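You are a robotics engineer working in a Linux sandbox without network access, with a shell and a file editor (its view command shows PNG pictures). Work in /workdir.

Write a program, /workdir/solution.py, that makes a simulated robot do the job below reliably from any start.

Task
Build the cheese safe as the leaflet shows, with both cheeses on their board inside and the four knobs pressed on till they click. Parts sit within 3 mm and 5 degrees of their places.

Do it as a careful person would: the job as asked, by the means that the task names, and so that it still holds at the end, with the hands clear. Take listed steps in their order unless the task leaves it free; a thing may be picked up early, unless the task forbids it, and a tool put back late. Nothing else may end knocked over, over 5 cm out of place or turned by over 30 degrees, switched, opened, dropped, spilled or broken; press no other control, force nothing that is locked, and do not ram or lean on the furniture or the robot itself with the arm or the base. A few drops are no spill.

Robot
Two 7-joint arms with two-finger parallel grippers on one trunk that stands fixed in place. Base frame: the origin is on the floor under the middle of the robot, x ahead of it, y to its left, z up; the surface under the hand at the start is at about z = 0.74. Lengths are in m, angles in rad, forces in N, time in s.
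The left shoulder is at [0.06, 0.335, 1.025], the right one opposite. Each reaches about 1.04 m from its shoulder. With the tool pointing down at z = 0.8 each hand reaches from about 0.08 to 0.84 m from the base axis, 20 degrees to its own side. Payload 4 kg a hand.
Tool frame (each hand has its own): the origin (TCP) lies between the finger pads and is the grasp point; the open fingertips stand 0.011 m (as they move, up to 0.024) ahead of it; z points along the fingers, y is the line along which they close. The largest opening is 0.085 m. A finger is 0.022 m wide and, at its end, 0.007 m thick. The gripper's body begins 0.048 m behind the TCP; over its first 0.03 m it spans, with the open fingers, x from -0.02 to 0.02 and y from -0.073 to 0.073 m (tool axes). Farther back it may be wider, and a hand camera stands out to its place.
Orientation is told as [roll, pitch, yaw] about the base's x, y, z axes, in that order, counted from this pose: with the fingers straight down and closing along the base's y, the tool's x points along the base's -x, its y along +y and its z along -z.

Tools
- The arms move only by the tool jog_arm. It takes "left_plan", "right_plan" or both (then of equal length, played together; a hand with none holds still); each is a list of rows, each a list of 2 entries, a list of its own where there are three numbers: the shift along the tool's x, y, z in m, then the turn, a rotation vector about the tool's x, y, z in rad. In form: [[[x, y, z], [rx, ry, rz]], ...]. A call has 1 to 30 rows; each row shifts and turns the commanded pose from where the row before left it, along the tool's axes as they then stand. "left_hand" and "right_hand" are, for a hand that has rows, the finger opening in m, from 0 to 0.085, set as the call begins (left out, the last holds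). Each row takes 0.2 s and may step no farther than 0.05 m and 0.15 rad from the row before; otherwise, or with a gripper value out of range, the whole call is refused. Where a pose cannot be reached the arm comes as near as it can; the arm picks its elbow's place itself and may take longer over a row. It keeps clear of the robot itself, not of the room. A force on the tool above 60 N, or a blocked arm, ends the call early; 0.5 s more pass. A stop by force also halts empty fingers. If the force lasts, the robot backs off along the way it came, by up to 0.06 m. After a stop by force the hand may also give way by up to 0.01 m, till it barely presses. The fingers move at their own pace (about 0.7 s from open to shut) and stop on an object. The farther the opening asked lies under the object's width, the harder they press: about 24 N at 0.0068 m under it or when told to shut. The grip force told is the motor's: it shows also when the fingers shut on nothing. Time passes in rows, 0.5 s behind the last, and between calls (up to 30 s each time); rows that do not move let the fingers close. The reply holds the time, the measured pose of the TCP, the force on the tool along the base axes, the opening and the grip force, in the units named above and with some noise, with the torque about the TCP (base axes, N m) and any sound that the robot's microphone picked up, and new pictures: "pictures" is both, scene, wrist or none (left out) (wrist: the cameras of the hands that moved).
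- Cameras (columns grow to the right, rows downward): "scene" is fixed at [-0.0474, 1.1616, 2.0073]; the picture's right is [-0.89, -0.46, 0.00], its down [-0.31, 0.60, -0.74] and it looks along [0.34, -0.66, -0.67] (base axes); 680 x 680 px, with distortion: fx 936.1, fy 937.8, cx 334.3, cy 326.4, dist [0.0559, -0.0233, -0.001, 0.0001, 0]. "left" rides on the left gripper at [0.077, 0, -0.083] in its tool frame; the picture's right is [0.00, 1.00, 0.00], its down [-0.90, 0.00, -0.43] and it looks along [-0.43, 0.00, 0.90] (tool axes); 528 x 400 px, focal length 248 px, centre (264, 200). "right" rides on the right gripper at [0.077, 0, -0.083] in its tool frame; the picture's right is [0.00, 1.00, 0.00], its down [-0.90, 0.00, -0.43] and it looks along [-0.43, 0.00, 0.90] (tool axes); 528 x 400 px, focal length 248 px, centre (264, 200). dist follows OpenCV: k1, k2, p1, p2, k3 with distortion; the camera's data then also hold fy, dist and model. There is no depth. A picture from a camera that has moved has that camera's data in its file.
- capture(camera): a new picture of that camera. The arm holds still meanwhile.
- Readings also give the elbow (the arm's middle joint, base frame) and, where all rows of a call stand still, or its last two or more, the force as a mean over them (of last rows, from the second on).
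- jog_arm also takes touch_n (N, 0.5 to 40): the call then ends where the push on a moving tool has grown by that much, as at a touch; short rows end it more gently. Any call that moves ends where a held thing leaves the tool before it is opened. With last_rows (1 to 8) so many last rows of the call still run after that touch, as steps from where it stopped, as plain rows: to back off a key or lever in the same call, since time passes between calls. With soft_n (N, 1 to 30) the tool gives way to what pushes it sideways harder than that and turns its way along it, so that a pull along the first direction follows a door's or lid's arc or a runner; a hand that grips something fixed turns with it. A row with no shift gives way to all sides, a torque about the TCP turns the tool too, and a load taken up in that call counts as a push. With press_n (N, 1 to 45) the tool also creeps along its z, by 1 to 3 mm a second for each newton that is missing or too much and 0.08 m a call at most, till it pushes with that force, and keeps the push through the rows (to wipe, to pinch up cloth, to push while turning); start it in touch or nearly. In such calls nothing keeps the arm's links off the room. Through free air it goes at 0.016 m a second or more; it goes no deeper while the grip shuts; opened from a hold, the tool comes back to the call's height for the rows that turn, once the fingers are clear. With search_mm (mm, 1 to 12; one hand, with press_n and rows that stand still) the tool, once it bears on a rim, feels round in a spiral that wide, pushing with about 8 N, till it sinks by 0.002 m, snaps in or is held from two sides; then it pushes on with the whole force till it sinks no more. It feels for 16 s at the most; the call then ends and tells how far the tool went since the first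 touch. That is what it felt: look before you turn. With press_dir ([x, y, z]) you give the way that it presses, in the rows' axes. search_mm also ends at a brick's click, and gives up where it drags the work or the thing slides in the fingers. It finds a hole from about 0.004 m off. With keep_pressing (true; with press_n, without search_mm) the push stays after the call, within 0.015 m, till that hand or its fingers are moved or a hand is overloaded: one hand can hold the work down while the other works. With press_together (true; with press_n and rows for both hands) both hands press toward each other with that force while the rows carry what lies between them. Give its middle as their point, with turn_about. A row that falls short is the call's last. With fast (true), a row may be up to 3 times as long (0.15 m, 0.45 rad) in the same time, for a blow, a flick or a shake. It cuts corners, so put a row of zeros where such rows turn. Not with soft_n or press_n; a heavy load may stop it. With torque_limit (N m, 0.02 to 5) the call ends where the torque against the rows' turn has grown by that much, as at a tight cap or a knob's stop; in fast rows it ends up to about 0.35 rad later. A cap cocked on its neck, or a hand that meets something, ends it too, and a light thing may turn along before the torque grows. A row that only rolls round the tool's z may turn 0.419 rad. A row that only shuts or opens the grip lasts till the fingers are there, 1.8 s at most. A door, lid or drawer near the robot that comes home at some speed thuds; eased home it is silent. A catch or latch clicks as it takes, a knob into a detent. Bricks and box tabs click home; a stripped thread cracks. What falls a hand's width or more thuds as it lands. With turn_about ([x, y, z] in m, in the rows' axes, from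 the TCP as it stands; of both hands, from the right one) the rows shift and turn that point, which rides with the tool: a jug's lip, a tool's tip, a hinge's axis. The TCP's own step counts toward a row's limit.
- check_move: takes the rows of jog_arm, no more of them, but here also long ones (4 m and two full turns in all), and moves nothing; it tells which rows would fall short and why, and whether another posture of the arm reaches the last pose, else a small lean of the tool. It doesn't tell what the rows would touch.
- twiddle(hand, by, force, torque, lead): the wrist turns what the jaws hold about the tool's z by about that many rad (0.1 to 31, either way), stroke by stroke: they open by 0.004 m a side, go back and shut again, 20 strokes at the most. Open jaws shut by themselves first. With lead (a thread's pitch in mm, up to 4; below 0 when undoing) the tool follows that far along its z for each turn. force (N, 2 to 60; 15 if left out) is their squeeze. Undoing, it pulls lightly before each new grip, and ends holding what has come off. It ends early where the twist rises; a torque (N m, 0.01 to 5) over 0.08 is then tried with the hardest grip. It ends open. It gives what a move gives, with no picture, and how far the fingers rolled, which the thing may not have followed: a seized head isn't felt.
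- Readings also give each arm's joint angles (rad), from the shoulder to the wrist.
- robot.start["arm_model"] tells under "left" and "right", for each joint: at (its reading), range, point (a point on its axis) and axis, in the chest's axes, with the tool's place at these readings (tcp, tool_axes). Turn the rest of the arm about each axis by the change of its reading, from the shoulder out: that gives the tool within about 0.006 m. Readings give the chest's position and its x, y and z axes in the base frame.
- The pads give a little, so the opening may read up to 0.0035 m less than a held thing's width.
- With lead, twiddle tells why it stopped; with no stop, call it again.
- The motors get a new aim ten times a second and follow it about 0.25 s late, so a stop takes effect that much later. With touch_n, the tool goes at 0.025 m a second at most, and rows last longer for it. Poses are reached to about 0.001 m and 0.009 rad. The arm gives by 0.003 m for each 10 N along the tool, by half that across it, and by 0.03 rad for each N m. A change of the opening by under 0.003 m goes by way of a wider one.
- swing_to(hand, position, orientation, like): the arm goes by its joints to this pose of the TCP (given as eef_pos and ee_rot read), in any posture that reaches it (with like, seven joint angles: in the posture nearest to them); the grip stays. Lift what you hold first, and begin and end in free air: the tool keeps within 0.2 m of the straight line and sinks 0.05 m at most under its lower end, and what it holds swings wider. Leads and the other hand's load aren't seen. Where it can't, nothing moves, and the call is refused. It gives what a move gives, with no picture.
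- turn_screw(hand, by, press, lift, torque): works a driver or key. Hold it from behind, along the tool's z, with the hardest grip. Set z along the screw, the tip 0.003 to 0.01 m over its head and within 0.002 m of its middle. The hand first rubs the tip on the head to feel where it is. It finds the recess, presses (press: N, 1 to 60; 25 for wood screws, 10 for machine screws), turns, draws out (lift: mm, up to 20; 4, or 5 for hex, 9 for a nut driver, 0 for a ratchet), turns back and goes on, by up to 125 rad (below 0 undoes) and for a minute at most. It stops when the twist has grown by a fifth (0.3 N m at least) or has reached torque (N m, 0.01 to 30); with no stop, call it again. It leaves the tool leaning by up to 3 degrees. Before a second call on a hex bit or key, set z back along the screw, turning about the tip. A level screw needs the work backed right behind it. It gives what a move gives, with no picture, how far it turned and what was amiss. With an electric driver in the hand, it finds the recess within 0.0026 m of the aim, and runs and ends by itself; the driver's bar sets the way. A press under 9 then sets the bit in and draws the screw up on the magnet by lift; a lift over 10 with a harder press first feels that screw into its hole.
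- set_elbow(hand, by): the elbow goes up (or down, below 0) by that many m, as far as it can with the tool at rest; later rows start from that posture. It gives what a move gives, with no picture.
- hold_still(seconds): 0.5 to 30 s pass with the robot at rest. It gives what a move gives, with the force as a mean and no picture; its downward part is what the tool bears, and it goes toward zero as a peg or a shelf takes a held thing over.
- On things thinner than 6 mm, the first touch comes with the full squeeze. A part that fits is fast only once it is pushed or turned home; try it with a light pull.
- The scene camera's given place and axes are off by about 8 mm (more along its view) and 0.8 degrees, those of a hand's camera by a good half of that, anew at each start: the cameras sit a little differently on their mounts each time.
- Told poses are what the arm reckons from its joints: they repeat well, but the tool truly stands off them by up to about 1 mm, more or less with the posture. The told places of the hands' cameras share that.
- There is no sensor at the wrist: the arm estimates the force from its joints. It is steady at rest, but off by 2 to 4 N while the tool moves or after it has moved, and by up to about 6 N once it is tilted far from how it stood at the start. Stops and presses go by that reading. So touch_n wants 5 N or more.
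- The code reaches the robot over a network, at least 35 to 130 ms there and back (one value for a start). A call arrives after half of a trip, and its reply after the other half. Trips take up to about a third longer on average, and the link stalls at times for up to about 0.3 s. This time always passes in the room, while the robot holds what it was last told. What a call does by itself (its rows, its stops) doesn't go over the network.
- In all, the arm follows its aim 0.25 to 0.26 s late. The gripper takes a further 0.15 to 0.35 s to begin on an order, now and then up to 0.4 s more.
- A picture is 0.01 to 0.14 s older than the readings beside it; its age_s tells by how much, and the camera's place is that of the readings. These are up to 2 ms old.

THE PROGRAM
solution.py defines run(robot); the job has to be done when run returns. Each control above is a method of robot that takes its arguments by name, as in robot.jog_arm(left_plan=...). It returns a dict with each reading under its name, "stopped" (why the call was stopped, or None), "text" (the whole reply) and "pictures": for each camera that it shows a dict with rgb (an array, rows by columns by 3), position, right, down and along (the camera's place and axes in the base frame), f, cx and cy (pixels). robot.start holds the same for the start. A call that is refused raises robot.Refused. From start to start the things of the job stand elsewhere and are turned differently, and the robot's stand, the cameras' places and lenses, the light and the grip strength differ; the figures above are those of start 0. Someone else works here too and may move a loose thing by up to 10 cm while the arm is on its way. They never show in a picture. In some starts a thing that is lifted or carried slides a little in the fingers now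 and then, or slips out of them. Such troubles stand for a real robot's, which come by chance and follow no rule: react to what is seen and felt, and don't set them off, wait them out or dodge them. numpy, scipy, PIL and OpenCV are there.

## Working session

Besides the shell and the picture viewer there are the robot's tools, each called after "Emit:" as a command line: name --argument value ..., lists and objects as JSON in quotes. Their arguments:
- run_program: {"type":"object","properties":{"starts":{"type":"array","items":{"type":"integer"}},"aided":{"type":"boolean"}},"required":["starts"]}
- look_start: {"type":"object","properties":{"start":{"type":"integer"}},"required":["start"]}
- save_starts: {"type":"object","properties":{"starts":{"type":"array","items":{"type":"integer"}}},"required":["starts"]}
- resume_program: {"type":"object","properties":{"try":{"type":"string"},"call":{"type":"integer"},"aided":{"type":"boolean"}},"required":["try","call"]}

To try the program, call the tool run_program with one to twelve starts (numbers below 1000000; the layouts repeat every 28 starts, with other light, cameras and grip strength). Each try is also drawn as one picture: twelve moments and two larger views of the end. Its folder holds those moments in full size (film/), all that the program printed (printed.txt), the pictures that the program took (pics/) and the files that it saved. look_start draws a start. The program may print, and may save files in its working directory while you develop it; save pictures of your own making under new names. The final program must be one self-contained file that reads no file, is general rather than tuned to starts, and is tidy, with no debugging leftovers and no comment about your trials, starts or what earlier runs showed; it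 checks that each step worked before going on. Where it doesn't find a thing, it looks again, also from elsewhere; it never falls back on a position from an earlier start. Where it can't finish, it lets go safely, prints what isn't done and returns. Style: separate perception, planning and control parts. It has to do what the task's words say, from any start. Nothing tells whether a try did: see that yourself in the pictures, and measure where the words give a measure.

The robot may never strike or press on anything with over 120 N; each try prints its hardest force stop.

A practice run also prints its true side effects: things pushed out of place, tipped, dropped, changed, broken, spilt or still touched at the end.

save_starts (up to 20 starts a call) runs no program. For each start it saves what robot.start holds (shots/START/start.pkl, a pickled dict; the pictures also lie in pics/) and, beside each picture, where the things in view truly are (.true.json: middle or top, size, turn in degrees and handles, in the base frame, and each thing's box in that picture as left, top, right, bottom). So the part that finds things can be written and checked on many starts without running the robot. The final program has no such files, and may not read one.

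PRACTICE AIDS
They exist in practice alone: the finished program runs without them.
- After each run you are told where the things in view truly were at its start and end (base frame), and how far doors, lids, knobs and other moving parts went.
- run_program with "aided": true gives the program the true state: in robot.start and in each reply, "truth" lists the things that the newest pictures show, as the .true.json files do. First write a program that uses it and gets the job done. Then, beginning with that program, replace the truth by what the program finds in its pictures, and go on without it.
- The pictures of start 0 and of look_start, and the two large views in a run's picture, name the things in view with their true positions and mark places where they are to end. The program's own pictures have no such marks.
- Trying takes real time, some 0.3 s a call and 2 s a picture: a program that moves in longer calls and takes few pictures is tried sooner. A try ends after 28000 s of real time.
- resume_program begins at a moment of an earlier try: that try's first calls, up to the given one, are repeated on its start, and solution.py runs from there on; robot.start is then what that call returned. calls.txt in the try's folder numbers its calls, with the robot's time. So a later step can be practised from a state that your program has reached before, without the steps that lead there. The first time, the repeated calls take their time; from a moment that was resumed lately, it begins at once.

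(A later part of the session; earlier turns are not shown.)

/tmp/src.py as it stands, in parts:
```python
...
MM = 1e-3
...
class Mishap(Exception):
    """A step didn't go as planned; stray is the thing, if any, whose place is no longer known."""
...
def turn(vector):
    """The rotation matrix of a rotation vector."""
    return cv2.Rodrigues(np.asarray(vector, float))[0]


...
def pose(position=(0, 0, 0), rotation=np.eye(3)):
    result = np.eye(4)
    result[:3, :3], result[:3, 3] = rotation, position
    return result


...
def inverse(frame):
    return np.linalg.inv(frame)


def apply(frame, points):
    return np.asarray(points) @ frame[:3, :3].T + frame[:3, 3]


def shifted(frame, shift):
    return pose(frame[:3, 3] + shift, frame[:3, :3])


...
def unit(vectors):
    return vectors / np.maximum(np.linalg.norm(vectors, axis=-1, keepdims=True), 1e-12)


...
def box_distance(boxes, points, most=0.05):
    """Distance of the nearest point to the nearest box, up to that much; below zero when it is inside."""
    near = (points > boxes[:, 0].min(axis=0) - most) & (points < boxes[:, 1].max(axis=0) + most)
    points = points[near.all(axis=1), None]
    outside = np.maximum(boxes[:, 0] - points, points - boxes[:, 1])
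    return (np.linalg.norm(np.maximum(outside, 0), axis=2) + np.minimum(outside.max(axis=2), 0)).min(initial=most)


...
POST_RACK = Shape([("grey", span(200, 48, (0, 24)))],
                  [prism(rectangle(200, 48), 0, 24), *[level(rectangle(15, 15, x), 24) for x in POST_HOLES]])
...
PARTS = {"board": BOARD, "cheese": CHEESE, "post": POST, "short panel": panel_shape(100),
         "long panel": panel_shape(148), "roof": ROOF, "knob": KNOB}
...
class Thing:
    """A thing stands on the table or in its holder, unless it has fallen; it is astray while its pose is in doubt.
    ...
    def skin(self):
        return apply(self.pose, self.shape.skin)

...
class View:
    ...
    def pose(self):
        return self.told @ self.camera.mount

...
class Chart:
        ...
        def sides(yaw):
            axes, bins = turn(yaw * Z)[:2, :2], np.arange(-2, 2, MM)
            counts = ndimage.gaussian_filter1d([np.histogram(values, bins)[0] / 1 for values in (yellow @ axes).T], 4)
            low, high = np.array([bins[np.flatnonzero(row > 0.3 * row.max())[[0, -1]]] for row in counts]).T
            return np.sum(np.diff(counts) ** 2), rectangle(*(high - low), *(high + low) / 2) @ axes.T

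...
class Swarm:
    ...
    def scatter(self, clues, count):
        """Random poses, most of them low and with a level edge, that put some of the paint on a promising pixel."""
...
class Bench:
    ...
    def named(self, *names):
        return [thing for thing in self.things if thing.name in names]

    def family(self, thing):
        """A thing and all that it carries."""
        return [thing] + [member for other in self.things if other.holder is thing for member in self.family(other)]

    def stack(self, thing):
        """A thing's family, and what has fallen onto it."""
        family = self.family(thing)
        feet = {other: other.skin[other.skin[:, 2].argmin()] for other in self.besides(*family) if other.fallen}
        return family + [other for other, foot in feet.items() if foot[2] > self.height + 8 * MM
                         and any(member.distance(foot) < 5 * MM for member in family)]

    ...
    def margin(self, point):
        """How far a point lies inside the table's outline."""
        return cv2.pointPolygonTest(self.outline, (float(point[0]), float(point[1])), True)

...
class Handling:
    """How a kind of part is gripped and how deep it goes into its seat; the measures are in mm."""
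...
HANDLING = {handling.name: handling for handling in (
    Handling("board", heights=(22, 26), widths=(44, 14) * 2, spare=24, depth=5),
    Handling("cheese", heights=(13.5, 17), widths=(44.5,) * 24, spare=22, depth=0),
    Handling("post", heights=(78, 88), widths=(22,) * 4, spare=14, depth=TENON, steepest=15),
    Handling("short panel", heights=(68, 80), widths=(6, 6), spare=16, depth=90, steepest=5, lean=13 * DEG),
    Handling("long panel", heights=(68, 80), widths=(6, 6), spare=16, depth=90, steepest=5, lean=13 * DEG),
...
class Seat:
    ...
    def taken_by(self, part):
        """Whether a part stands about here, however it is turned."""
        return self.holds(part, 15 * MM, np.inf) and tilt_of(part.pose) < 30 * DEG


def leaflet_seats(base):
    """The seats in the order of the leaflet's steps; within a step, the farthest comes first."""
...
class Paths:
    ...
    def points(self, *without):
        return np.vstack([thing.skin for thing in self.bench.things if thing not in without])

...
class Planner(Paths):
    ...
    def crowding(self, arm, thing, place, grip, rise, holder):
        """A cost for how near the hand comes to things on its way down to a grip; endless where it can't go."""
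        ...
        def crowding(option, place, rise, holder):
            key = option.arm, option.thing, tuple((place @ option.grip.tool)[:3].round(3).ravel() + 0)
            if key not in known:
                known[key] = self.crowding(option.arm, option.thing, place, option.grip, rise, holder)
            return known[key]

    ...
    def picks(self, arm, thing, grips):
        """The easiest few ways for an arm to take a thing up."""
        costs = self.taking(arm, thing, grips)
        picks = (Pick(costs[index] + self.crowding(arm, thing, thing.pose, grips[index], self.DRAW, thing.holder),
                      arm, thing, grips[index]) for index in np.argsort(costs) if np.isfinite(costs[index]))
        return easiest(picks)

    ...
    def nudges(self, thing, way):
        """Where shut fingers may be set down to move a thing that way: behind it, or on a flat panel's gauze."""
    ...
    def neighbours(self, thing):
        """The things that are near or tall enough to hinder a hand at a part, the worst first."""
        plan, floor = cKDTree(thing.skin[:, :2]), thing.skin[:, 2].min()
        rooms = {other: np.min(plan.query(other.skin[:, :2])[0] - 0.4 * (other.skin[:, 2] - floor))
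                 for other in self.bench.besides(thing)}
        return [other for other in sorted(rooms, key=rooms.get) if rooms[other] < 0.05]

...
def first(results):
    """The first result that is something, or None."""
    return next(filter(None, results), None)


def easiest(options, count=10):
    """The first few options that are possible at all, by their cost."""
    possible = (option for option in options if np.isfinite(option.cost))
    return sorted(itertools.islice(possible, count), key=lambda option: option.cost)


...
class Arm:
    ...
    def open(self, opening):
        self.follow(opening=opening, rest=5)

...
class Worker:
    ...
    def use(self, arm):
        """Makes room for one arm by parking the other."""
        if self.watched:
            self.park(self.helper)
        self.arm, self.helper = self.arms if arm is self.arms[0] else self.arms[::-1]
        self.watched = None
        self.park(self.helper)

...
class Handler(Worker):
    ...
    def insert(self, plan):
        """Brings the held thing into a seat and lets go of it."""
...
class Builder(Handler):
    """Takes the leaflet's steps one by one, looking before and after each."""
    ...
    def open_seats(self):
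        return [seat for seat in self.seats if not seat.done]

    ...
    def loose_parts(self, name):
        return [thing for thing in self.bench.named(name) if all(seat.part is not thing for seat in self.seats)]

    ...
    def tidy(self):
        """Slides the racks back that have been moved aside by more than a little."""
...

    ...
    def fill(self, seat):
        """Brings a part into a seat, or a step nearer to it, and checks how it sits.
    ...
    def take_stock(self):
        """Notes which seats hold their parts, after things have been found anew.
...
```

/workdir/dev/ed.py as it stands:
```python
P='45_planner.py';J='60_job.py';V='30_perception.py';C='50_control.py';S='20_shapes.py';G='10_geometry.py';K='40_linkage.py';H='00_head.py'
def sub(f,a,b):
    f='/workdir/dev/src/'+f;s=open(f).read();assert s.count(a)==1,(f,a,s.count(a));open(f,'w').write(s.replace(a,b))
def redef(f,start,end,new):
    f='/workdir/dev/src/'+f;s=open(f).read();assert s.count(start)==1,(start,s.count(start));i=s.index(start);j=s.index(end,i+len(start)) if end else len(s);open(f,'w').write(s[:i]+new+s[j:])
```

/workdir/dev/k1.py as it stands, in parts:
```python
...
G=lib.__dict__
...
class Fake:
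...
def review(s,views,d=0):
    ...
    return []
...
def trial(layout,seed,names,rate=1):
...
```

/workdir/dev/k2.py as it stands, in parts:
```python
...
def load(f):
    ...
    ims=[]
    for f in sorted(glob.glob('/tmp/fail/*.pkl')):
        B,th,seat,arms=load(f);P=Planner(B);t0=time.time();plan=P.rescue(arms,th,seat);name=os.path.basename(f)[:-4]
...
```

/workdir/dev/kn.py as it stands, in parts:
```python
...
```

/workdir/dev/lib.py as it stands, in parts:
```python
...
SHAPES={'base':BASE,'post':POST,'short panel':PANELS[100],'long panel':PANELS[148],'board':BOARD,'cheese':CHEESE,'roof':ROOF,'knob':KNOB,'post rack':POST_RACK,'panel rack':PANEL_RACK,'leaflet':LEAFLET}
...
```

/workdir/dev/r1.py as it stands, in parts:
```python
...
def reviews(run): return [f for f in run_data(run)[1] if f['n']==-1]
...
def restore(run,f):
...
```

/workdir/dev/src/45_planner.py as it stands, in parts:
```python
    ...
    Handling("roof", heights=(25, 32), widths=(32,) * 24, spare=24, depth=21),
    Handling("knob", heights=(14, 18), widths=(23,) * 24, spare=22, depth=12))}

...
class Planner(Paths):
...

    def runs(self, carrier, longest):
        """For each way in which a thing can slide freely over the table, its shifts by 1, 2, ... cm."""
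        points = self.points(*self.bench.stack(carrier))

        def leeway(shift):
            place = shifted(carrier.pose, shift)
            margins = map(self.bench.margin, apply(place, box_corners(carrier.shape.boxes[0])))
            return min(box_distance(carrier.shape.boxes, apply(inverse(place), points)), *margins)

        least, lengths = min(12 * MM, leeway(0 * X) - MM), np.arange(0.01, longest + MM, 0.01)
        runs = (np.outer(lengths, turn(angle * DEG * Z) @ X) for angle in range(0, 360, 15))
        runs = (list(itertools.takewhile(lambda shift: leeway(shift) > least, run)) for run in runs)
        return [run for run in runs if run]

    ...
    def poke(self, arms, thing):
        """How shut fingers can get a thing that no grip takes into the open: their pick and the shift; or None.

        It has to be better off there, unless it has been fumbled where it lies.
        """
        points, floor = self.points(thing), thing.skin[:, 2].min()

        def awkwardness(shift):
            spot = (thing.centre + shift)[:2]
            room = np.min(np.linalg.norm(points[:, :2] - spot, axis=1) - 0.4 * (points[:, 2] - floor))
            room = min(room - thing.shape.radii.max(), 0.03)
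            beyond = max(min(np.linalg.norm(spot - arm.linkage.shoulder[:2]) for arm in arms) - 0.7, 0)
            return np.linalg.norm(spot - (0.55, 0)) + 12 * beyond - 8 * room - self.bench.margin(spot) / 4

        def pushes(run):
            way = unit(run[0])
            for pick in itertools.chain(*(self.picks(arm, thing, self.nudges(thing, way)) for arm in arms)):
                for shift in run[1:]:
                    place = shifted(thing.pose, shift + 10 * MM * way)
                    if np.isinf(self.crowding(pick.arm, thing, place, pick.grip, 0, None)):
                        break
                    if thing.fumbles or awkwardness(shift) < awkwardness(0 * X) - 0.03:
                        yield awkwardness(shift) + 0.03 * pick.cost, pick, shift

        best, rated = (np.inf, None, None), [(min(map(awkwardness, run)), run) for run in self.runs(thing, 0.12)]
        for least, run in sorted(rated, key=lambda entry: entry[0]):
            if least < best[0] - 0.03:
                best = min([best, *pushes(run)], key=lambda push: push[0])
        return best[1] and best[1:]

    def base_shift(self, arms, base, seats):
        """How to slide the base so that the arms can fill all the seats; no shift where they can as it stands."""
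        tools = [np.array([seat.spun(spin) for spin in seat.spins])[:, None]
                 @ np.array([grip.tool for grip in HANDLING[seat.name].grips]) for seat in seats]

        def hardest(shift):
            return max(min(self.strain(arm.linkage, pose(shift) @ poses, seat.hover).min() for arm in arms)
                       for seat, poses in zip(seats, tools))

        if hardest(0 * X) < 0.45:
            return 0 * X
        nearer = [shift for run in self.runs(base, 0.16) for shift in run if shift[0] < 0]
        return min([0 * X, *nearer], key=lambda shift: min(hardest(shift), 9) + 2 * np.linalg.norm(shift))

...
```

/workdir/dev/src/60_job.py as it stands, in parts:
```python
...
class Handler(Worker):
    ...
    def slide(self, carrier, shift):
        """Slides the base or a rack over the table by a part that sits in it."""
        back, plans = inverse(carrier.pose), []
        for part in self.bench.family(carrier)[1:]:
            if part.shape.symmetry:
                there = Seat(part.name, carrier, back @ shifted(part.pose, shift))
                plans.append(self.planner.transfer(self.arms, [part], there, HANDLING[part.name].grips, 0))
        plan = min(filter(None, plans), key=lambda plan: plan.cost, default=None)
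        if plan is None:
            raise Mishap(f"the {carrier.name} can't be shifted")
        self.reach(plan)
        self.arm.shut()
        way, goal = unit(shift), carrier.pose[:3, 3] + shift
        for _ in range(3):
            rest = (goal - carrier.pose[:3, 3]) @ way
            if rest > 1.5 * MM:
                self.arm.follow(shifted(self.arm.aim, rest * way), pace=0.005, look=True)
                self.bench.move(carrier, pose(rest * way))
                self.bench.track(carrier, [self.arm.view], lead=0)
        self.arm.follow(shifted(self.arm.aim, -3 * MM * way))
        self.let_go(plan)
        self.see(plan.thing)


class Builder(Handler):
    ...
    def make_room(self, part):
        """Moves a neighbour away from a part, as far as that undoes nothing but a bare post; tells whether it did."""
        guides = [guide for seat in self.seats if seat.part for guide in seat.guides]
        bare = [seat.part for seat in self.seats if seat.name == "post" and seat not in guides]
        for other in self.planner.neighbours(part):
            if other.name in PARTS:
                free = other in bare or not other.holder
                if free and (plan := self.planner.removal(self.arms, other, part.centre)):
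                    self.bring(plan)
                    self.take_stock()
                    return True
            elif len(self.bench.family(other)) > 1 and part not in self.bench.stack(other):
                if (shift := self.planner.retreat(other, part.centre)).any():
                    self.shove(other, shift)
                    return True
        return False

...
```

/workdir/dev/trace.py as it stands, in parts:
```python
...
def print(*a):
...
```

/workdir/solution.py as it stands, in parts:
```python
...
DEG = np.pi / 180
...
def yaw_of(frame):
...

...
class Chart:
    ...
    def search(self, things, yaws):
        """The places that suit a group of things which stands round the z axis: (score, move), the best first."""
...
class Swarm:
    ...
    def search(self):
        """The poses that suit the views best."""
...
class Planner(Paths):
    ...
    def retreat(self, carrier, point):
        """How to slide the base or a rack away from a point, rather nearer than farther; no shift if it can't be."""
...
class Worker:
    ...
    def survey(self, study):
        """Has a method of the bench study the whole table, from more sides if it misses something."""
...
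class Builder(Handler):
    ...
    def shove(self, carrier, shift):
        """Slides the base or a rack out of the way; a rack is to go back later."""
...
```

```bash
cd /workdir/runs; grep -nE '^(PLAN|VIA|MISHAP|FOUND|FAULT|INSERT knob)' 041_start304/notes.txt | awk -F: '$1>900' | cut -c1-150 | tail -48; echo; awk '/^35[0-9] |^36[0-9] |^37[0-2] /{p=1} /^373 /{p=0} p' 041_start272/notes.txt | grep -v 'fit base\|fit post' | cut -c1-170 | sed 's/ q3 [-0-9.]*//'
```

```text
901:FOUND knob True [ 0.565 -0.015  0.751] tilt 80 fallen True holder None
920:MISHAP no knob can be brought to its place; looking again
933:FOUND knob True [ 0.565 -0.015  0.751] tilt 80 fallen True holder None
934:MISHAP no knob can be brought to its place; looking again
947:FOUND knob True [ 0.565 -0.015  0.751] tilt 80 fallen True holder None
948:MISHAP no knob can be brought to its place; looking again
961:FOUND knob True [ 0.565 -0.015  0.751] tilt 80 fallen True holder None
962:MISHAP no knob can be brought to its place; looking again
975:FOUND knob True [ 0.565 -0.015  0.751] tilt 80 fallen True holder None
994:MISHAP no knob can be brought to its place; looking again
1007:FOUND knob True [ 0.565 -0.015  0.751] tilt 81 fallen True holder None
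1008:PLAN knob left pitch 80 cost 1.82h19
1009:VIA None [0.641 0.169 0.75 ] tilt 1.4
1035:INSERT knob off [ 0.   0.  -1.5]
1040:MISHAP the knob needs a closer look; looking again
1053:FOUND knob True [0.65  0.159 0.751] tilt 80 fallen True holder None
1054:PLAN knob left pitch 65 cost 1.91h16
1055:VIA None [0.65  0.04  0.741] tilt 0.0
1080:INSERT knob off [ 0.2  0.1 -1.1]
1085:PLAN knob left pitch 0 cost 0.17h14
1120:INSERT knob off [ 0.4 -0.4 -0.1]
1127:MISHAP the cheese safe is built

350 jog r t1218 r2 p[0.5707, 0.061, 0.7684] F[-1.0, -0.2, 0.6] w0.0452 g0.1   
351 jog r t1220 r6 p[0.5713, 0.0608, 0.7681] F[-0.6, -1.9, 0.7] w0.0224 g25.8 _hand=0  
352 jog r t1222 r6 p[0.5709, 0.0608, 0.7925] F[0.1, -0.2, 0.3] w0.0224 g25.5   
353 jog r t1229 r29 p[0.5895, -0.2926, 0.9496] F[-0.8, -0.3, 1.7] w0.022 g25.6 wrist  
     TRUE [ 1. -0. -0.] tilt 0
     fit knob+0 v1 0.88/46 d[0.  0.3 0.5] r[ 0. -8. -0.]
     HOLD d[-0.5  0.3  0.9] r[ 0. -6. -0.]
354 jog r t1231 r3 p[0.5916, -0.2896, 0.9255] F[0.1, -1.1, 1.4] w0.0224 g25.6 uch_n=8 wrist  
     TRUE [-0.  0. -0.] tilt 1
     fit knob+0 v1 0.84/44 d[-0.2  0.1 -0.1] r[ 4. -5.  0.]
     HOLD d[-0.7  0.4  0.8] r[  4. -11.  -0.]
355 jog r t1233 r3 p[0.592, -0.2897, 0.9134] F[-0.5, 0.6, 0.2] w0.0224 g25.4 uch_n=8 wrist  
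     TRUE [ 1.  1. -0.] tilt 1
     fit knob+0 v1 0.76/42 d[ 0.5  0.  -0. ] r[-2.  2. -0.]
     HOLD d[-0.2  0.5  0.7] r[ 2. -9. -0.]
356 jog r t1234 r2 p[0.5911, -0.2889, 0.9129] F[-1.4, 1.8, 0.9] w0.0224 g25.9   
357 jog r t1235 r2 p[0.5905, -0.2891, 0.9126] F[0.7, 0.7, -0.2] w0.0224 g25.5   
358 jog r t1236 r3 p[0.5901, -0.2891, 0.9065] F[-1.6, 0.8, 1.1] w0.0224 g25.1 uch_n=7 stopped in row 1 (right hand): TOUCH 
359 jog r t1238 r3 p[0.5904, -0.2887, 0.8971] F[-1.7, -1.2, 2.2] w0.0224 g25.5 uch_n=10 stopped in row 3 (right hand): TOUCH 
360 jog r t1239 r3 p[0.5912, -0.2886, 0.8973] F[-4.4, -0.7, 11.1] w0.0224 g25.7 uch_n=14  
MISHAP the knob doesn't click on; trying again
361 jog r t1241 r5 p[0.5913, -0.2886, 0.918] F[0.3, -0.6, 0.6] w0.0224 g26.2   
362 jog r t1242 r4 p[0.5899, -0.2898, 0.9492] F[-1.3, -1.7, -1.5] w0.0224 g25.7 wrist  
     TRUE [-0.  0. -1.] tilt 8
363 swi l t1249 r0 p[0.5, -0.1333, 1.0277] F[-1.6, 0.5, 0.5] w0.0448 g0.1   
364 jog l t1250 r1 p[0.5001, -0.1333, 1.028] F[-2.1, 0.4, 0.4] w0.0448 g0.0 wrist  
     fit knob+0 v2 0.55/105 d[-2.  -0.1  0.5] r[ -2. -32.   2.]
     HOLD d[-2.2  0.4  1.2] r[ -0. -41.   2.]
365 jog r t1252 r3 p[0.5897, -0.2895, 0.9248] F[-0.6, -1.8, 1.8] w0.0224 g25.8 uch_n=8 wrist  
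     TRUE [ 0. -0. -1.] tilt 6
366 jog l t1253 r1 p[0.5001, -0.1333, 1.028] F[-2.2, 0.1, 0.1] w0.0448 g0.0 wrist  
     fit knob+0 v2 0.48/107 d[-0.1  0.2  0.8] r[ -2. -14.   0.]
     HOLD d[-2.4  0.5  2. ] r[ -3. -55.   2.]
367 jog r t1255 r3 p[0.5901, -0.29, 0.9137] F[-0.4, -1.0, 0.4] w0.0224 g26.5 uch_n=8 wrist  
     TRUE [ 0.  0. -1.] tilt 5
368 jog l t1256 r1 p[0.5001, -0.1333, 1.028] F[-2.1, 0.0, -0.1] w0.0448 g0.2 wrist  
     fit knob+0 v2 0.49/108 d[ 0.2 -0.3 -0.4] r[ 4. -9.  0.]
     HOLD d[-2.2  0.3  1.6] r[  2. -64.   2.]
369 jog r t1258 r3 p[0.5898, -0.2898, 0.8965] F[-3.6, 0.6, 1.0] w0.0224 g26.6 uch_n=7 stopped in row 2 (right hand): TOUCH ['heard: snap']
INSERT knob off [-0.2 -0.8 -1.6]
370 jog r t1260 r5 p[0.5907, -0.2895, 0.8965] F[0.2, -1.1, 1.4] w0.0448 g0.0 _hand=0.045  ['heard: pop']
371 jog r t1262 r4 p[0.59, -0.2896, 0.9527] F[-0.5, -0.5, 1.4] w0.0448 g0.0 wrist  
372 jog l t1262 r1 p[0.5001, -0.1333, 1.028] F[-3.2, 0.0, -0.4] w0.0448 g0.0 wrist  
     fit knob+0 v2 0.73/81 d[ 0.1 -0.6  0.7] r[ 1.  0. -0.]
     fit knob+0 v2 0.78/113 d[ 0.6 -0.4  2.4] r[-10. -28.  -0.]
MISHAP the knob didn't click; looking again
PLAN knob right pitch 0 cost 0.27h18
```

```bash
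cd /workdir/dev; cat k4.py; python kn.py 041 | cut -c1-120 | awk '{print}' | tail -30
```

```text
# kinematic replay of a stuck state from a dev run: k4.py RUN [review index]
from k1 import *
import r1
def replay(run,idx=-1):
    f=r1.reviews(run)[idx];B,views,T=r1.restore(run,f);R=Fake(int(run.split('start')[1])%28);J=R.job=Builder(R);J.bench=J.planner.bench=B
    for t in B.things: t.astray=False
    J.seats=leaflet_seats(B.named('base')[0])
    for s in J.seats:
        for p in J.loose_parts(s.name):
            if not s.part and s.taken_by(p): s.part,s.done=p,True
    G['print']=lambda *a:print('  say',*a)
    for n in ('poke','slide','bring'):
        def w(s,*a,old=getattr(Handler,n),n=n):
            print(' ',n,(a[0].thing.name,a[0].thing.centre.round(3),a[0].arm.side) if n!='slide' else a[0].name,a[1].round(2) if n!='bring' else (a[0].seat.carrier and a[0].seat.carrier.name,bool(a[0].giver),round(a[0].cost,2)),flush=True);return old(s,*a)
        setattr(Handler,n,w)
    name=J.open_seats[0].name
    for _ in range(10):
        seat=J.open_seats[0]
        if seat.name!=name: print('DONE',R.notes);return
        t0=time.time()
        try: J.fill(seat)
        except Mishap as m:
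            print('  !',m,f'{time.time()-t0:.0f}s',flush=True);J.load=None;review(B,[]);J.take_stock()
            if 'can be brought' in str(m): break
    print('FAIL',R.notes)
replay(sys.argv[1],*map(int,sys.argv[2:]))
286 l p  5 hold                  r                  off                   ['the knob fell out of the ']
286 l p  5 hold -0.1 -0.7 -0.1   r 8. -24. 0.       off 0.5 -0.2 1.4     S 
297 r p  5 hold 0.9 0.2 -0.3     r -23. -36. -0.    off 0.2 0.2 2.2      S 
297 r p  5 hold 1. 0. -1.5       r -6. -17. -0.     off 1.3 0.6 1.7      S 
298 r p  5 hold 0.8 0.1 -0.6     r -7. -18. -0.     off 0.3 0.1 1.5      S 
300 l p  5 hold 0.5 -0.4 -0.6    r -6. -25. -0.     off 0.6 -0.4 2.1     S 
270 l p 10 hold                  r                  off                   ['the knob fell out of the ']
270 l p 10 hold -0.6 0.4 -0.1    r 8. -23. -0.      off 0.4 0.1 2.       S 
278 l p 10 hold -0.9 -0.2 0.6    r 6. -33. -0.      off -0.4 -0.5 1.8    S 
278 r p 10 hold 0.1 0.5 -0.3     r -7. -8. 0.       off 0.1 0.9 1.5      S 
286 l p 10 hold -0.7 -0.5 1.     r -7. -27. 0.      off 0.2 -1. 0.4      S 
298 l p 10 hold                  r                  off                   ['the knob fell out of the ']
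298 l p 10 hold -0. 1.2 0.1      r 13. -20. -0.     off 0.5 0.5 1.2      S 
298 l p 10 hold -0.7 1.3 -0.5    r 0. -21. 0.       off 0. 0.5 1.        S 
306 l p 10 hold                  r                  off                   ['the knob fell out of the ']
306 r p 10 hold 0.5 -0.4 -0.     r -11. -3. -0.     off 1. 0.5 1.8       S 
272 l p 15 hold 1. 1.2 -0.1      r 1. 8. 0.         off -0.3 0.3 1.      S 
276 l p 15 hold                  r                  off                   ['the knob fell out of the ']
276 l p 15 hold 1.8 1.2 -0.4     r -177. -1. -0.    off -0.2 -0.4 2.     S 
278 l p 15 hold                  r                  off                   ['the knob fell out of the ']
288 r p 15 hold 1.4 -0.4 -1.4    r -6. -2. -0.      off 0.6 -0.1 2.5     S 
297 l p 15 hold 1.7 1.4 -0.9     r 22. 1. 0.        off 0.4 0. 1.2       S 
297 r p 15 hold                  r                  off                   ['the knob fell out of the ']
304 l p 15 hold                  r                  off                   ['the knob fell out of the ']
304 l p 15 hold -0.8 -1.4 0.4    r -3. -18. 0.      off 0.1 -0. 0.6      S 
306 l p 15 hold 0.4 -1. -0.6     r -16. 5. -0.      off 0. -0.2 -0.      S 
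316 r p 15 hold 1.1 0.7 -2.5     r -9. 12. -0.      off 0.4 -0.3 2.6     S 
286 l p 20 hold -0.2 -0.6 0.9    r -16. -13. 0.     off -0.9 -0.8 1.9    S 
300 l p 20 hold                  r                  off                   ["the knob isn't where it w"]
300 r p 20 hold 0.5 -0.1 0.4     r 1. 9. -0.        off 0.4 0.2 0.6      S 
```

```bash
cd /workdir/dev; export OMP_NUM_THREADS=1; cat r1.py | head -30; cat > /tmp/d1.py <<'E'
import sys;sys.path.insert(0,'/workdir/dev')
from k1 import *
import r1
run='041_start304';Rv=r1.reviews(run);print([f['ns'][-1] for f in Rv])
f=Rv[4];B,views,T=r1.restore(run,f);R=Fake(24);J=R.job=Builder(R);J.bench=J.planner.bench=B;P=J.planner
for t in B.things: t.astray=False
k=[t for t in B.named('knob') if t.fallen][0];print(k.pose.round(3),k.centre,k.fumbles)
print([(o.name) for o in P.neighbours(k)])
runs=P.runs(k,.12);print([(round(np.degrees(np.arctan2(r[0][1],r[0][0]))),len(r)) for r in runs])
for r in runs:
    way=unit(r[0]);print(round(np.degrees(np.arctan2(way[1],way[0]))),[len(P.picks(a,k,P.nudges(k,way))) for a in J.arms],end='; ')
print();print([len(P.picks(a,k,HANDLING['knob'].relays)) for a in J.arms])
import matplotlib;matplotlib.use('Agg');import matplotlib.pyplot as plt
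pts=P.points();plt.figure(figsize=(7,7));plt.scatter(-pts[:,1],pts[:,0],c=pts[:,2],s=2);plt.axis('equal');plt.xlim(-.3,.5);plt.ylim(.35,.9);plt.savefig('/workdir/dev/a.png')
E
python /tmp/d1.py
```

```text
# offline: replay the reviews of a run
from lib import *
from p1 import NAMES,A
import sys,os
def reviews(run): return [f for f in run_data(run)[1] if f['n']==-1]
_O={}
def outline_of(run):
    if run not in _O: _O[run]=Chart(views_of(pics(run)[:8])[0],*Bench.AREA).table(0.74)
    return _O[run]
def restore(run,f):
    P=run_data(run)[0];B=Bench();B.outline=outline_of(run);B.height=f['height']
    B.things=[Thing(b[0],SHAPES[b[0]],b[1].copy(),None,b[3],b[4]) for b in f['bench']]
    for t,b in zip(B.things,f['bench']):
        t.holder=None if b[2] is None else B.things[b[2]]
        if len(b)>5: t.haunts=[(None if h is None else B.things[h],p) for h,p in b[5]]
    views=[]
    for n,m,bal in zip(f['ns'],f['mounts'],f['balance']):
        s=P[n];c=Camera();c.mount,c.balance=m,bal;views.append(View(s['pic'],c,tool_of(s['out'],s['side']),s['out'][s['side']+'_width']))
    T=[]
    for n in f['ns']:
        tr=P[n]['out'].get('truth') or [];T+=tr['things'] if isinstance(tr,dict) else tr
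    return B,views,T
def err(t,T,B=None):
    m=[x for x in T if NAMES.get(x['name'])==t.name and not (B and any(np.linalg.norm(o.centre-x['centre'])<0.012 for o in B.things if o.name==t.name and not o.astray))]
    if not m: return '?'
    x=min(m,key=lambda x:np.linalg.norm(t.centre-x['centre']));return f"{np.linalg.norm(t.centre-x['centre'])*1e3:.0f}mm t{tilt_of(t.pose)/DEG:.0f}/{x['tilt']}"
def arms_of(run): st=load_log(run)[0][2];return [A(st,'left'),A(st,'right')]
def cases(args):
    for arg in args:
        run,*ns=arg.split(':');run='026_start'+run if '_' not in run else run
[277, 287, 340, 352, 364, 376, 394, 406, 418, 430, 442, 460, 472, 498]
[[ 0.688 -0.124  0.715  0.555]
 [ 0.726  0.113 -0.679 -0.006]
 [ 0.003  0.986  0.168  0.749]
 [ 0.     0.     0.     1.   ]] [ 0.56475197 -0.01510286  0.75132   ] 0
['post rack', 'roof']
[(0, 12), (15, 12), (30, 12), (45, 12), (60, 12), (75, 1), (-105, 7), (-90, 7), (-75, 7), (-60, 7), (-45, 8), (-30, 11), (-15, 12)]
0 [0, 0]; 15 [0, 0]; 30 [0, 0]; 45 [0, 0]; 60 [0, 0]; 75 [10, 10]; -105 [10, 10]; -90 [0, 0]; -75 [0, 0]; -60 [0, 0]; -45 [0, 0]; -30 [0, 0]; -15 [0, 0]; 
[0, 0]Traceback (most recent call last):
  File "/tmp/d1.py", line 13, in <module>
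    import matplotlib;matplotlib.use('Agg');import matplotlib.pyplot as plt
    ^^^^^^^^^^^^^^^^^
ModuleNotFoundError: No module named 'matplotlib'
```

```bash
cd /workdir/dev; cat > e1.py <<'E'
from ed import *
sub(P,'''    def runs(self, carrier, longest):''','''    def runs(self, carrier, longest, step=15):''')
sub(P,'''for angle in range(0, 360, 15))
        runs = (list''','''for angle in range(0, 360, step))
        runs = (list''')
sub(P,'''for run in self.runs(thing, 0.12)]''','''for run in self.runs(thing, 0.12, 5)]''')
E
python e1.py; python lint.py; awk 'length>120' src/*.py; export OMP_NUM_THREADS=1; time python k4.py 041_start304 4
cat > k5.py <<'E'
# like k1, but what is dropped rolls on till it lies against something
from k1 import *
import k1
_drop=k1.drop
def drop(J,thing,spot,rng):
    B=J.bench
    for _ in range(40):
        _drop(J,thing,spot,rng);way=turn(rng.uniform(0,6.3)*Z)@X;others=[t for t in B.things if t is not thing and np.linalg.norm(t.centre-thing.centre)<.45]
        for d in np.arange(0,.14,.002):
            Q=shifted(thing.pose,(d+.002)*way);pts=apply(Q,thing.shape.skin)
            if B.margin(apply(Q,thing.shape.centre)[:2])<.02: break
            if any(box_distance(t.shape.boxes,apply(inverse(t.pose),pts))<.5*MM for t in others):
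                thing.pose=shifted(thing.pose,d*way);return
k1.drop=drop
if __name__=='__main__':
    names=sys.argv[1].split(',');out=[]
    for s in map(int,sys.argv[3:]): out+=trial(s,int(sys.argv[2])*100+s,names)
    for n in PARTS:
        r=[x for x in out if x[0]==n]
        if r: print(n,sum(x[1] for x in r),'/',len(r),'steps',np.bincount([x[2] for x in r if x[1]]))
E
rm -f /tmp/fail/*; (timeout 540 python k5.py knob 9 0 1 2 3 4 5 > /tmp/a1.txt 2>&1 &  timeout 540 python k5.py knob 9 14 15 16 17 18 19 > /tmp/a2.txt 2>&1; wait); cat /tmp/a1.txt /tmp/a2.txt | cut -c1-260
```

```text
unused ['_']
undefined set()
  poke ('knob', array([ 0.565, -0.015,  0.751]), 'right') [0.05 0.11 0.  ]
  bring ('knob', array([0.616, 0.094, 0.751]), 'left') (None, False, np.float64(1.51))
  bring ('knob', array([0.65 , 0.04 , 0.754]), 'right') ('base', False, np.float64(0.17))
Still running in the background as job /tmp/bash_jobs.1000/904bdf8f5b93 (pid 16801).Traceback (most recent call last):
  File "/workdir/dev/k4.py", line 26, in <module>
    replay(sys.argv[1],*map(int,sys.argv[2:]))
    ~~~~~~^^^^^^^^^^^^^^^^^^^^^^^^^^^^^^^^^^^^
  File "/workdir/dev/k4.py", line 18, in replay
    seat=J.open_seats[0]
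         ~~~~~~~~~~~~^^^
IndexError: list index out of range

real	1m34.298s
user	1m33.959s
sys	0m0.328s
```

```bash
cat /tmp/a1.txt /tmp/a2.txt | cut -c1-260; ls /tmp/fail
```

```text
2 902 knob [0.46 0.06] yaw 42 t83 FAIL ['no knob can be brought to its place'] [] 24s
14 914 knob [0.75 0.11] yaw 160 t83 FAIL ['no knob can be brought to its place'] [] 160s
15 915 knob [0.47 0.1 ] yaw -95 t83 FAIL ['no knob can be brought to its place'] [] 16s
16 916 knob [0.54 0.03] yaw 47 t83 FAIL ['no knob can be brought to its place'] [] 22s
14_914_13.pkl
15_915_14.pkl
16_916_13.pkl
2_902_12.pkl
```

```bash
cd /workdir/dev; cat k2.py; cat > k6.py <<'E'
# draws the failed states in /tmp/fail from above
from k1 import *
ims=[]
for f in sorted(glob.glob('/tmp/fail/*.pkl'))[:12]:
    layout,keep,hold,i,si,outline=pickle.load(open(f,'rb'));T=[Thing(n,SHAPES[n],p) for n,p in keep];c=T[i].centre
    im=np.full((400,400,3),255,np.uint8);uv=lambda p:np.c_[200-(p[:,1]-c[1])*900,200-(p[:,0]-c[0])*900].astype(int)
    cv2.polylines(im,[uv(np.array(outline))],True,(0,0,0))
    for j,t in enumerate(T):
        for p,z in zip(uv(t.skin),t.skin[:,2]): cv2.circle(im,tuple(p.tolist()),1,(0,0,255) if j==i else (int(np.clip(255-(z-.74)*1500,0,255)),120,0),-1)
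    cv2.putText(im,f[10:-4]+f' {c[:2].round(2)}',(5,15),0,.5,(0,0,0));ims.append(im)
ims+=[ims[0]*0]*(-len(ims)%4)
cv2.imwrite('a.png',np.vstack([np.hstack(ims[i:i+4]) for i in range(0,len(ims),4)]))
E
python k6.py
```

```text
# top views of the saved failures, and a retry of their planning
from p1 import *
def load(f):
    layout,keep,hold,i,k,outline=pickle.load(open(f,'rb'));B=Bench();B.outline=outline;B.things=unpack(keep)
    for t,h in zip(B.things,hold): t.holder=None if h is None else B.things[h]
    th=B.things[i];th.holder=None;th.fallen=bool(tilt_of(th.pose)>.2);seats=leaflet_seats(B.named('base')[0])
    st=pickle.load(open(f'/workdir/shots/{layout}/start.pkl','rb'));return B,th,min(seats,key=lambda s:0) if 0 else seats[k],[A(st,'left'),A(st,'right')]
def top(B,th,label,half=.16,px=240):
    im=np.full((px,px,3),235,np.uint8);uv=lambda p:np.c_[(th.centre[1]-p[:,1])/half+1,(th.centre[0]-p[:,0])/half+1]*px/2
    cv2.polylines(im,[uv(B.outline).astype(np.int32)],True,(200,0,0))
    for t in sorted(B.things,key=lambda t:t.skin[:,2].max()):
        for _,c in t.shape.clouds:
            p=apply(t.pose,c);g=int(np.clip(190-(p[:,2].max()-.74)*1100,0,255));cv2.fillConvexPoly(im,cv2.convexHull(uv(p).astype(np.int32)),(255,0,0) if t is th else (g,g,g))
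    a=uv(np.array([th.centre,th.centre+.03*th.pose[:3,2]])).astype(int);cv2.line(im,tuple(a[0]),tuple(a[1]),(0,0,255),1)
    cv2.putText(im,label,(2,12),0,.4,(0,100,0));return cv2.copyMakeBorder(im,1,1,1,1,0)
if __name__=='__main__':
    ims=[]
    for f in sorted(glob.glob('/tmp/fail/*.pkl')):
        B,th,seat,arms=load(f);P=Planner(B);t0=time.time();plan=P.rescue(arms,th,seat);name=os.path.basename(f)[:-4]
        poke=None if plan else P.poke(arms,th)
        print(name,th.name,plan and f'{plan.cost:.1f}',poke and (poke[1].round(2),round(poke[0].cost,1)),f'{time.time()-t0:.0f}s',end=' | ',flush=True)
        if not (plan or poke):
            n=[len(P.picks(a,th,HANDLING[th.name].rescues)) for a in arms];ims.append(top(B,th,f'{name} {th.centre[:2].round(2)} {n}'))
    print(len(ims),'of',len(glob.glob('/tmp/fail/*.pkl')),'left')
    if not ims: sys.exit()
    ims=ims[:24];ims+=[ims[0]*0]*(-len(ims)%6);cv2.imwrite('a.png',np.vstack([np.hstack(ims[i:i+6]) for i in range(0,len(ims),6)])[...,::-1])
```

View /workdir/dev/a.png

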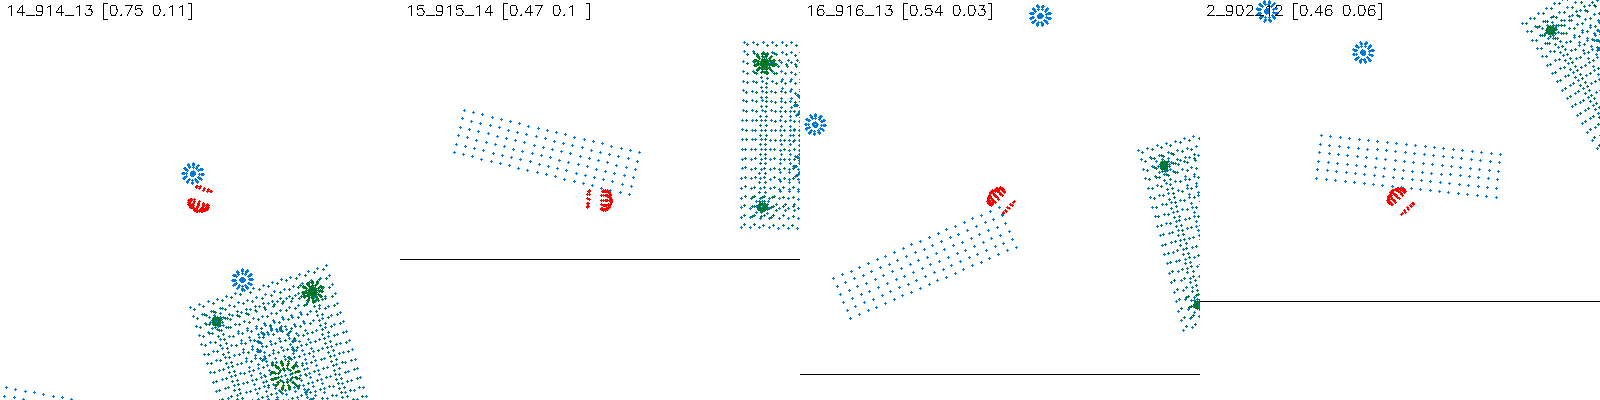

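```bash
cd /workdir/dev; grep -n "HANDLING\b" src/*.py | grep -v "HANDLING\[" ; grep -n "POST_RACK\b" src/*.py; grep -n "^POST_RACK" -B1 -A6 src/20_shapes.py; grep -n "^PARTS\|^SHAPES" -A3 src/*.py; grep -n "def family" -A16 src/30_perception.py; grep -n "    def move" -A10 src/30_perception.py; grep -n "    def track(" -A26 src/30_perception.py
```

```text
src/45_planner.py:100:HANDLING = {handling.name: handling for handling in (
src/20_shapes.py:162:POST_RACK = Shape([("grey", span(200, 48, (0, 24)))],
src/20_shapes.py:256:    posts, panels = single("post rack", POST_RACK), single("panel rack", PANEL_RACK)
src/30_perception.py:561:                    others += [turned(move, np.pi * Z, apply(move, group[0].centre))] * (group[0].shape is POST_RACK)
src/45_planner.py:144:        ways = 4 if self.carrier and self.carrier.shape is POST_RACK else ways
161-                    arc(0, 18.7, 11.4, 8, -45, 0), arc(0, 18.7, 11.4, 7.3, 0, 90)), symmetry=0)
162:POST_RACK = Shape([("grey", span(200, 48, (0, 24)))],
163-                  [prism(rectangle(200, 48), 0, 24), *[level(rectangle(15, 15, x), 24) for x in POST_HOLES]])
164-PANEL_RACK = Shape([("grey", span(174, 150, (0, 24)))], [prism(rectangle(174, 150), 0, 24)], symmetry=1)
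165-LEAFLET = leaflet_shape()
166-PARTS = {"board": BOARD, "cheese": CHEESE, "post": POST, "short panel": panel_shape(100),
167-         "long panel": panel_shape(148), "roof": ROOF, "knob": KNOB}
168-
src/20_shapes.py:166:PARTS = {"board": BOARD, "cheese": CHEESE, "post": POST, "short panel": panel_shape(100),
src/20_shapes.py-167-         "long panel": panel_shape(148), "roof": ROOF, "knob": KNOB}
src/20_shapes.py-168-
src/20_shapes.py-169-FINGERTIP, FINGER_LINK = 24 * MM, 57 * MM
513:    def family(self, thing):
514-        """A thing and all that it carries."""
515-        return [thing] + [member for other in self.things if other.holder is thing for member in self.family(other)]
516-
517-    def stack(self, thing):
518-        """A thing's family, and what has fallen onto it."""
519-        family = self.family(thing)
520-        feet = {other: other.skin[other.skin[:, 2].argmin()] for other in self.besides(*family) if other.fallen}
521-        return family + [other for other, foot in feet.items() if foot[2] > self.height + 8 * MM
522-                         and any(member.distance(foot) < 5 * MM for member in family)]
523-
524-    def besides(self, *things):
525-        """The other things whose places are known."""
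526-        return [other for other in self.things if other not in things and not other.astray]
527-
528-    def move(self, thing, change):
529-        for member in self.stack(thing):
528:    def move(self, thing, change):
529-        for member in self.stack(thing):
530-            member.pose = change @ member.pose
531-
532-    def margin(self, point):
533-        """How far a point lies inside the table's outline."""
534-        return cv2.pointPolygonTest(self.outline, (float(point[0]), float(point[1])), True)
535-
536-    def places(self, group, views, known, area=AREA):
537-        """Where the colours suggest that a group of things stands, as it now rests: (score, move), the best first."""
538-        leader = group[0]
617:    def track(self, thing, views, lead=0.1):
618-        """Refits a thing, with all that it carries, near where it is thought to be."""
619-        if not (thing.holder or thing.fallen):
620-            self.move(thing, upright(*thing.pose[:2, 3], self.height, yaw_of(thing.pose)) @ inverse(thing.pose))
621-        group = [member for member in self.family(thing) if member is thing or not member.astray]
622-        slacks = (SEATED, ASKEW) if thing.holder or thing.fallen else (UNMOVED, ON_TABLE)
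623-        fits = [fit(group, views, self.besides(*group), thing.pose, slack) for slack in slacks]
624-        return self.accept(thing, *fits, lead)
625-
626-    def track_held(self, thing, views, pads, rolls):
627-        """Refits a thing that may have rolled between the pads, slid down, or swung about them."""
628-        shape, others = thing.shape, self.besides(thing)
629-        firm, slid = fit([thing], views, others, pads, ROLLED if rolls else HELD), Fit(np.eye(4), 0, 0)
630-        slack = PIVOTED if shape is ROOF else SLID if shape.symmetry else SUNK
631-        wide = np.arange(0.3, 1.25 if shape.slender else 0.4, 0.15)
632-        for swings in [(0, -0.15, 0.15), (*wide, *-wide)] if shape.symmetry else [(0,)]:
633-            if max(firm.merit, slid.merit) < (0.55 if slid.samples else 0.85):
634-                for sink, swing in itertools.product((-6, 2, 10, 18, 26), swings):
635-                    start = turned(pose(-sink * MM * lane(pads)), swing * pads[:3, 1], pads[:3, 3])
636-                    found = fit([thing.moved(start)], views, others, pads, slack).after(start)
637-                    slid = max(slid, found, key=lambda found: found.merit)
638-        return self.accept(thing, firm, slid)
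639-
640-    def accept(self, thing, likely, unlikely, lead=0.1):
641-        """Moves a thing by the likely fit, unless the other one is better by some lead; gives the chosen fit."""
642-        lead *= 0.5 if likely.bad else 1.5 if thing.holder else 1
643-        found = unlikely if unlikely.good and unlikely.support > likely.support + lead else likely
```

```bash
cd /workdir/dev; cat > e1.py <<'E'
from ed import *
sub(P,'''    Handling("knob", heights=(14, 18), widths=(23,) * 24, spare=22, depth=12))}''','''    Handling("knob", heights=(14, 18), widths=(23,) * 24, spare=22, depth=12),
    Handling("post rack", heights=(15,), widths=(48, 48), spare=16, depth=0))}''')
sub(P,'''    def base_shift(self, arms, base, seats):''','''    def rack_pick(self, arms, rack, shift):
        """How to take the empty post rack by its sides, so as to slide it that far; or None."""
        grips = [replace(grip, pads=shifted(grip.pads, along * X), cost=abs(along))
                 for along in (0, -0.06, 0.06) for grip in HANDLING[rack.name].grips]
        picks = [pick for arm in arms for pick in self.picks(arm, rack, grips)]
        for pick in picks:
            pick.cost += self.crowding(pick.arm, rack, shifted(rack.pose, shift), pick.grip, 0, None)
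        return first(easiest(picks, len(picks)))

    def base_shift(self, arms, base, seats):''')
sub(J,'''        """Slides the base or a rack over the table by a part that sits in it."""''','''        """Slides the base or a rack over the table by a part that sits in it, or the empty post rack by its sides."""''')
sub(J,'''        plan = min(filter(None, plans), key=lambda plan: plan.cost, default=None)
        if plan is None:
            raise Mishap(f"the {carrier.name} can't be shifted")''','''        if carrier.shape is POST_RACK and not plans:
            plans.append(self.planner.rack_pick(self.arms, carrier, shift))
        plan = min(filter(None, plans), key=lambda plan: plan.cost, default=None)
        if plan is None:
            raise Mishap(f"the {carrier.name} can't be shifted")''')
sub(J,'''            elif len(self.bench.family(other)) > 1 and part not in self.bench.stack(other):''','''            elif (other.shape is POST_RACK or self.bench.family(other)[1:]) and part not in self.bench.stack(other):''')
sub(J,'''                self.take_stock()


def run(robot):''','''                self.take_stock()
        self.tidy()


def run(robot):''')
E
python e1.py; python lint.py; awk 'length>120' src/*.py; export OMP_NUM_THREADS=1
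cat > k7.py <<'E'
# kinematic replay of the saved failures in /tmp/fail
from k1 import *
import k2
for f in sys.argv[1:] or sorted(glob.glob('/tmp/fail/*.pkl')):
    B,th,seat,arms=k2.load(f);R=Fake(int(os.path.basename(f).split('_')[0]));J=R.job=Builder(R);J.bench=J.planner.bench=B
    J.seats=leaflet_seats(B.named('base')[0])
    for s in J.seats:
        for p in J.loose_parts(s.name):
            if not s.part and s.taken_by(p): s.part,s.done=p,True
    log=[];G['print']=lambda *a:log.append(a)
    for n in ('poke','slide','bring'):
        def w(*a,old=getattr(J,n),n=n): log.append((n,a[0].name if n=='slide' else a[0].thing.name,a[1].round(2) if n!='bring' else ''));return old(*a)
        setattr(J,n,w)
    seat=J.open_seats[0];J.loose_parts=lambda name:[th]*(name==th.name and not seat.part);t0=time.time()
    for _ in range(6):
        try: J.fill(seat)
        except Mishap as m:
            log.append(str(m));J.load=None;review(B,[]);J.take_stock()
            if 'can be brought' in str(m): break
        if seat.done: J.tidy();break
    print(f[10:],'OK' if seat.done else 'FAIL',log,R.notes,f'{time.time()-t0:.0f}s',flush=True)
E
(timeout 500 python k7.py /tmp/fail/15_* /tmp/fail/2_* > /tmp/a1.txt 2>&1 &  timeout 500 python k7.py /tmp/fail/16_* > /tmp/a2.txt 2>&1; wait); cat /tmp/a1.txt /tmp/a2.txt | cut -c1-400
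```

```text
unused ['_']
undefined set()
15_915_14.pkl OK [('slide', 'post rack', array([0.02, 0.08, 0.  ])), ('bring', 'knob', ''), ('bring', 'knob', ''), ('slide', 'post rack', array([-0.02, -0.08,  0.  ]))] ['SHORT'] 29s
2_902_12.pkl OK [('slide', 'post rack', array([ 0.07, -0.04,  0.  ])), ('bring', 'knob', ''), ('bring', 'knob', ''), ('slide', 'post rack', array([-0.07,  0.04,  0.  ]))] [] 26s
16_916_13.pkl OK [('slide', 'post rack', array([-0.06,  0.06,  0.  ])), ('bring', 'knob', ''), ('bring', 'knob', ''), ('slide', 'post rack', array([ 0.06, -0.06,  0.  ]))] [] 23s
```

```bash
cd /workdir; cat dev/build.sh; dev/build.sh; cat >> solution.py <<'E'

def _build(s):
    s.survey(s.bench.discover)
    s.seats = [q for q in leaflet_seats(s.bench.named("base")[0]) if q.name == "post"]
    s.bring_nearer = lambda base: False
    for seat in s.seats:
        while not seat.done and seat.tries < 3:
            seat.tries += 1
            try: s.fill(seat)
            except Mishap as m:
                print(m)
                for t in s.bench.things:
                    if t.astray: s.search(t)
                s.take_stock()
    rack, = s.bench.named("post rack")
    for off in ((0, 0.036, 0), (0.07, -0.036, 0)):
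        point = apply(rack.pose, np.array(off)); was = rack.centre
        shift = s.planner.retreat(rack, point); print('shift', shift.round(3))
        s.shove(rack, shift); print('moved', (rack.centre - was).round(3), round(yaw_of(rack.pose) / DEG))
        s.tidy(); print('back', (rack.centre - was).round(3), round(yaw_of(rack.pose) / DEG))
Builder.build = _build
E
rm -f /tmp/fail/*; cd dev; OMP_NUM_THREADS=1 nohup timeout 1500 python k5.py knob 10 6 7 8 9 10 11 12 13 20 21 22 23 > /tmp/a1.txt 2>&1 &
```

```text
#!/bin/bash
# build.sh            -> dev build with tracing;  build.sh RUN UPTO -> dev build that replays;  build.sh final
cd /workdir
cat dev/src/*.py > solution.py
if [ "$1" != final ]; then
  R=""; while [ -n "$1" ]; do R="$R('$1', $2), "; shift 2; done; echo "_RESUME = [$R]" >> solution.py
  echo "_FAULTS = ${FAULTS:-{\}}" >> solution.py
  cat dev/trace.py >> solution.py
fi
python -c "import ast;ast.parse(open('solution.py').read())" && wc -l solution.py
2871 solution.py
```

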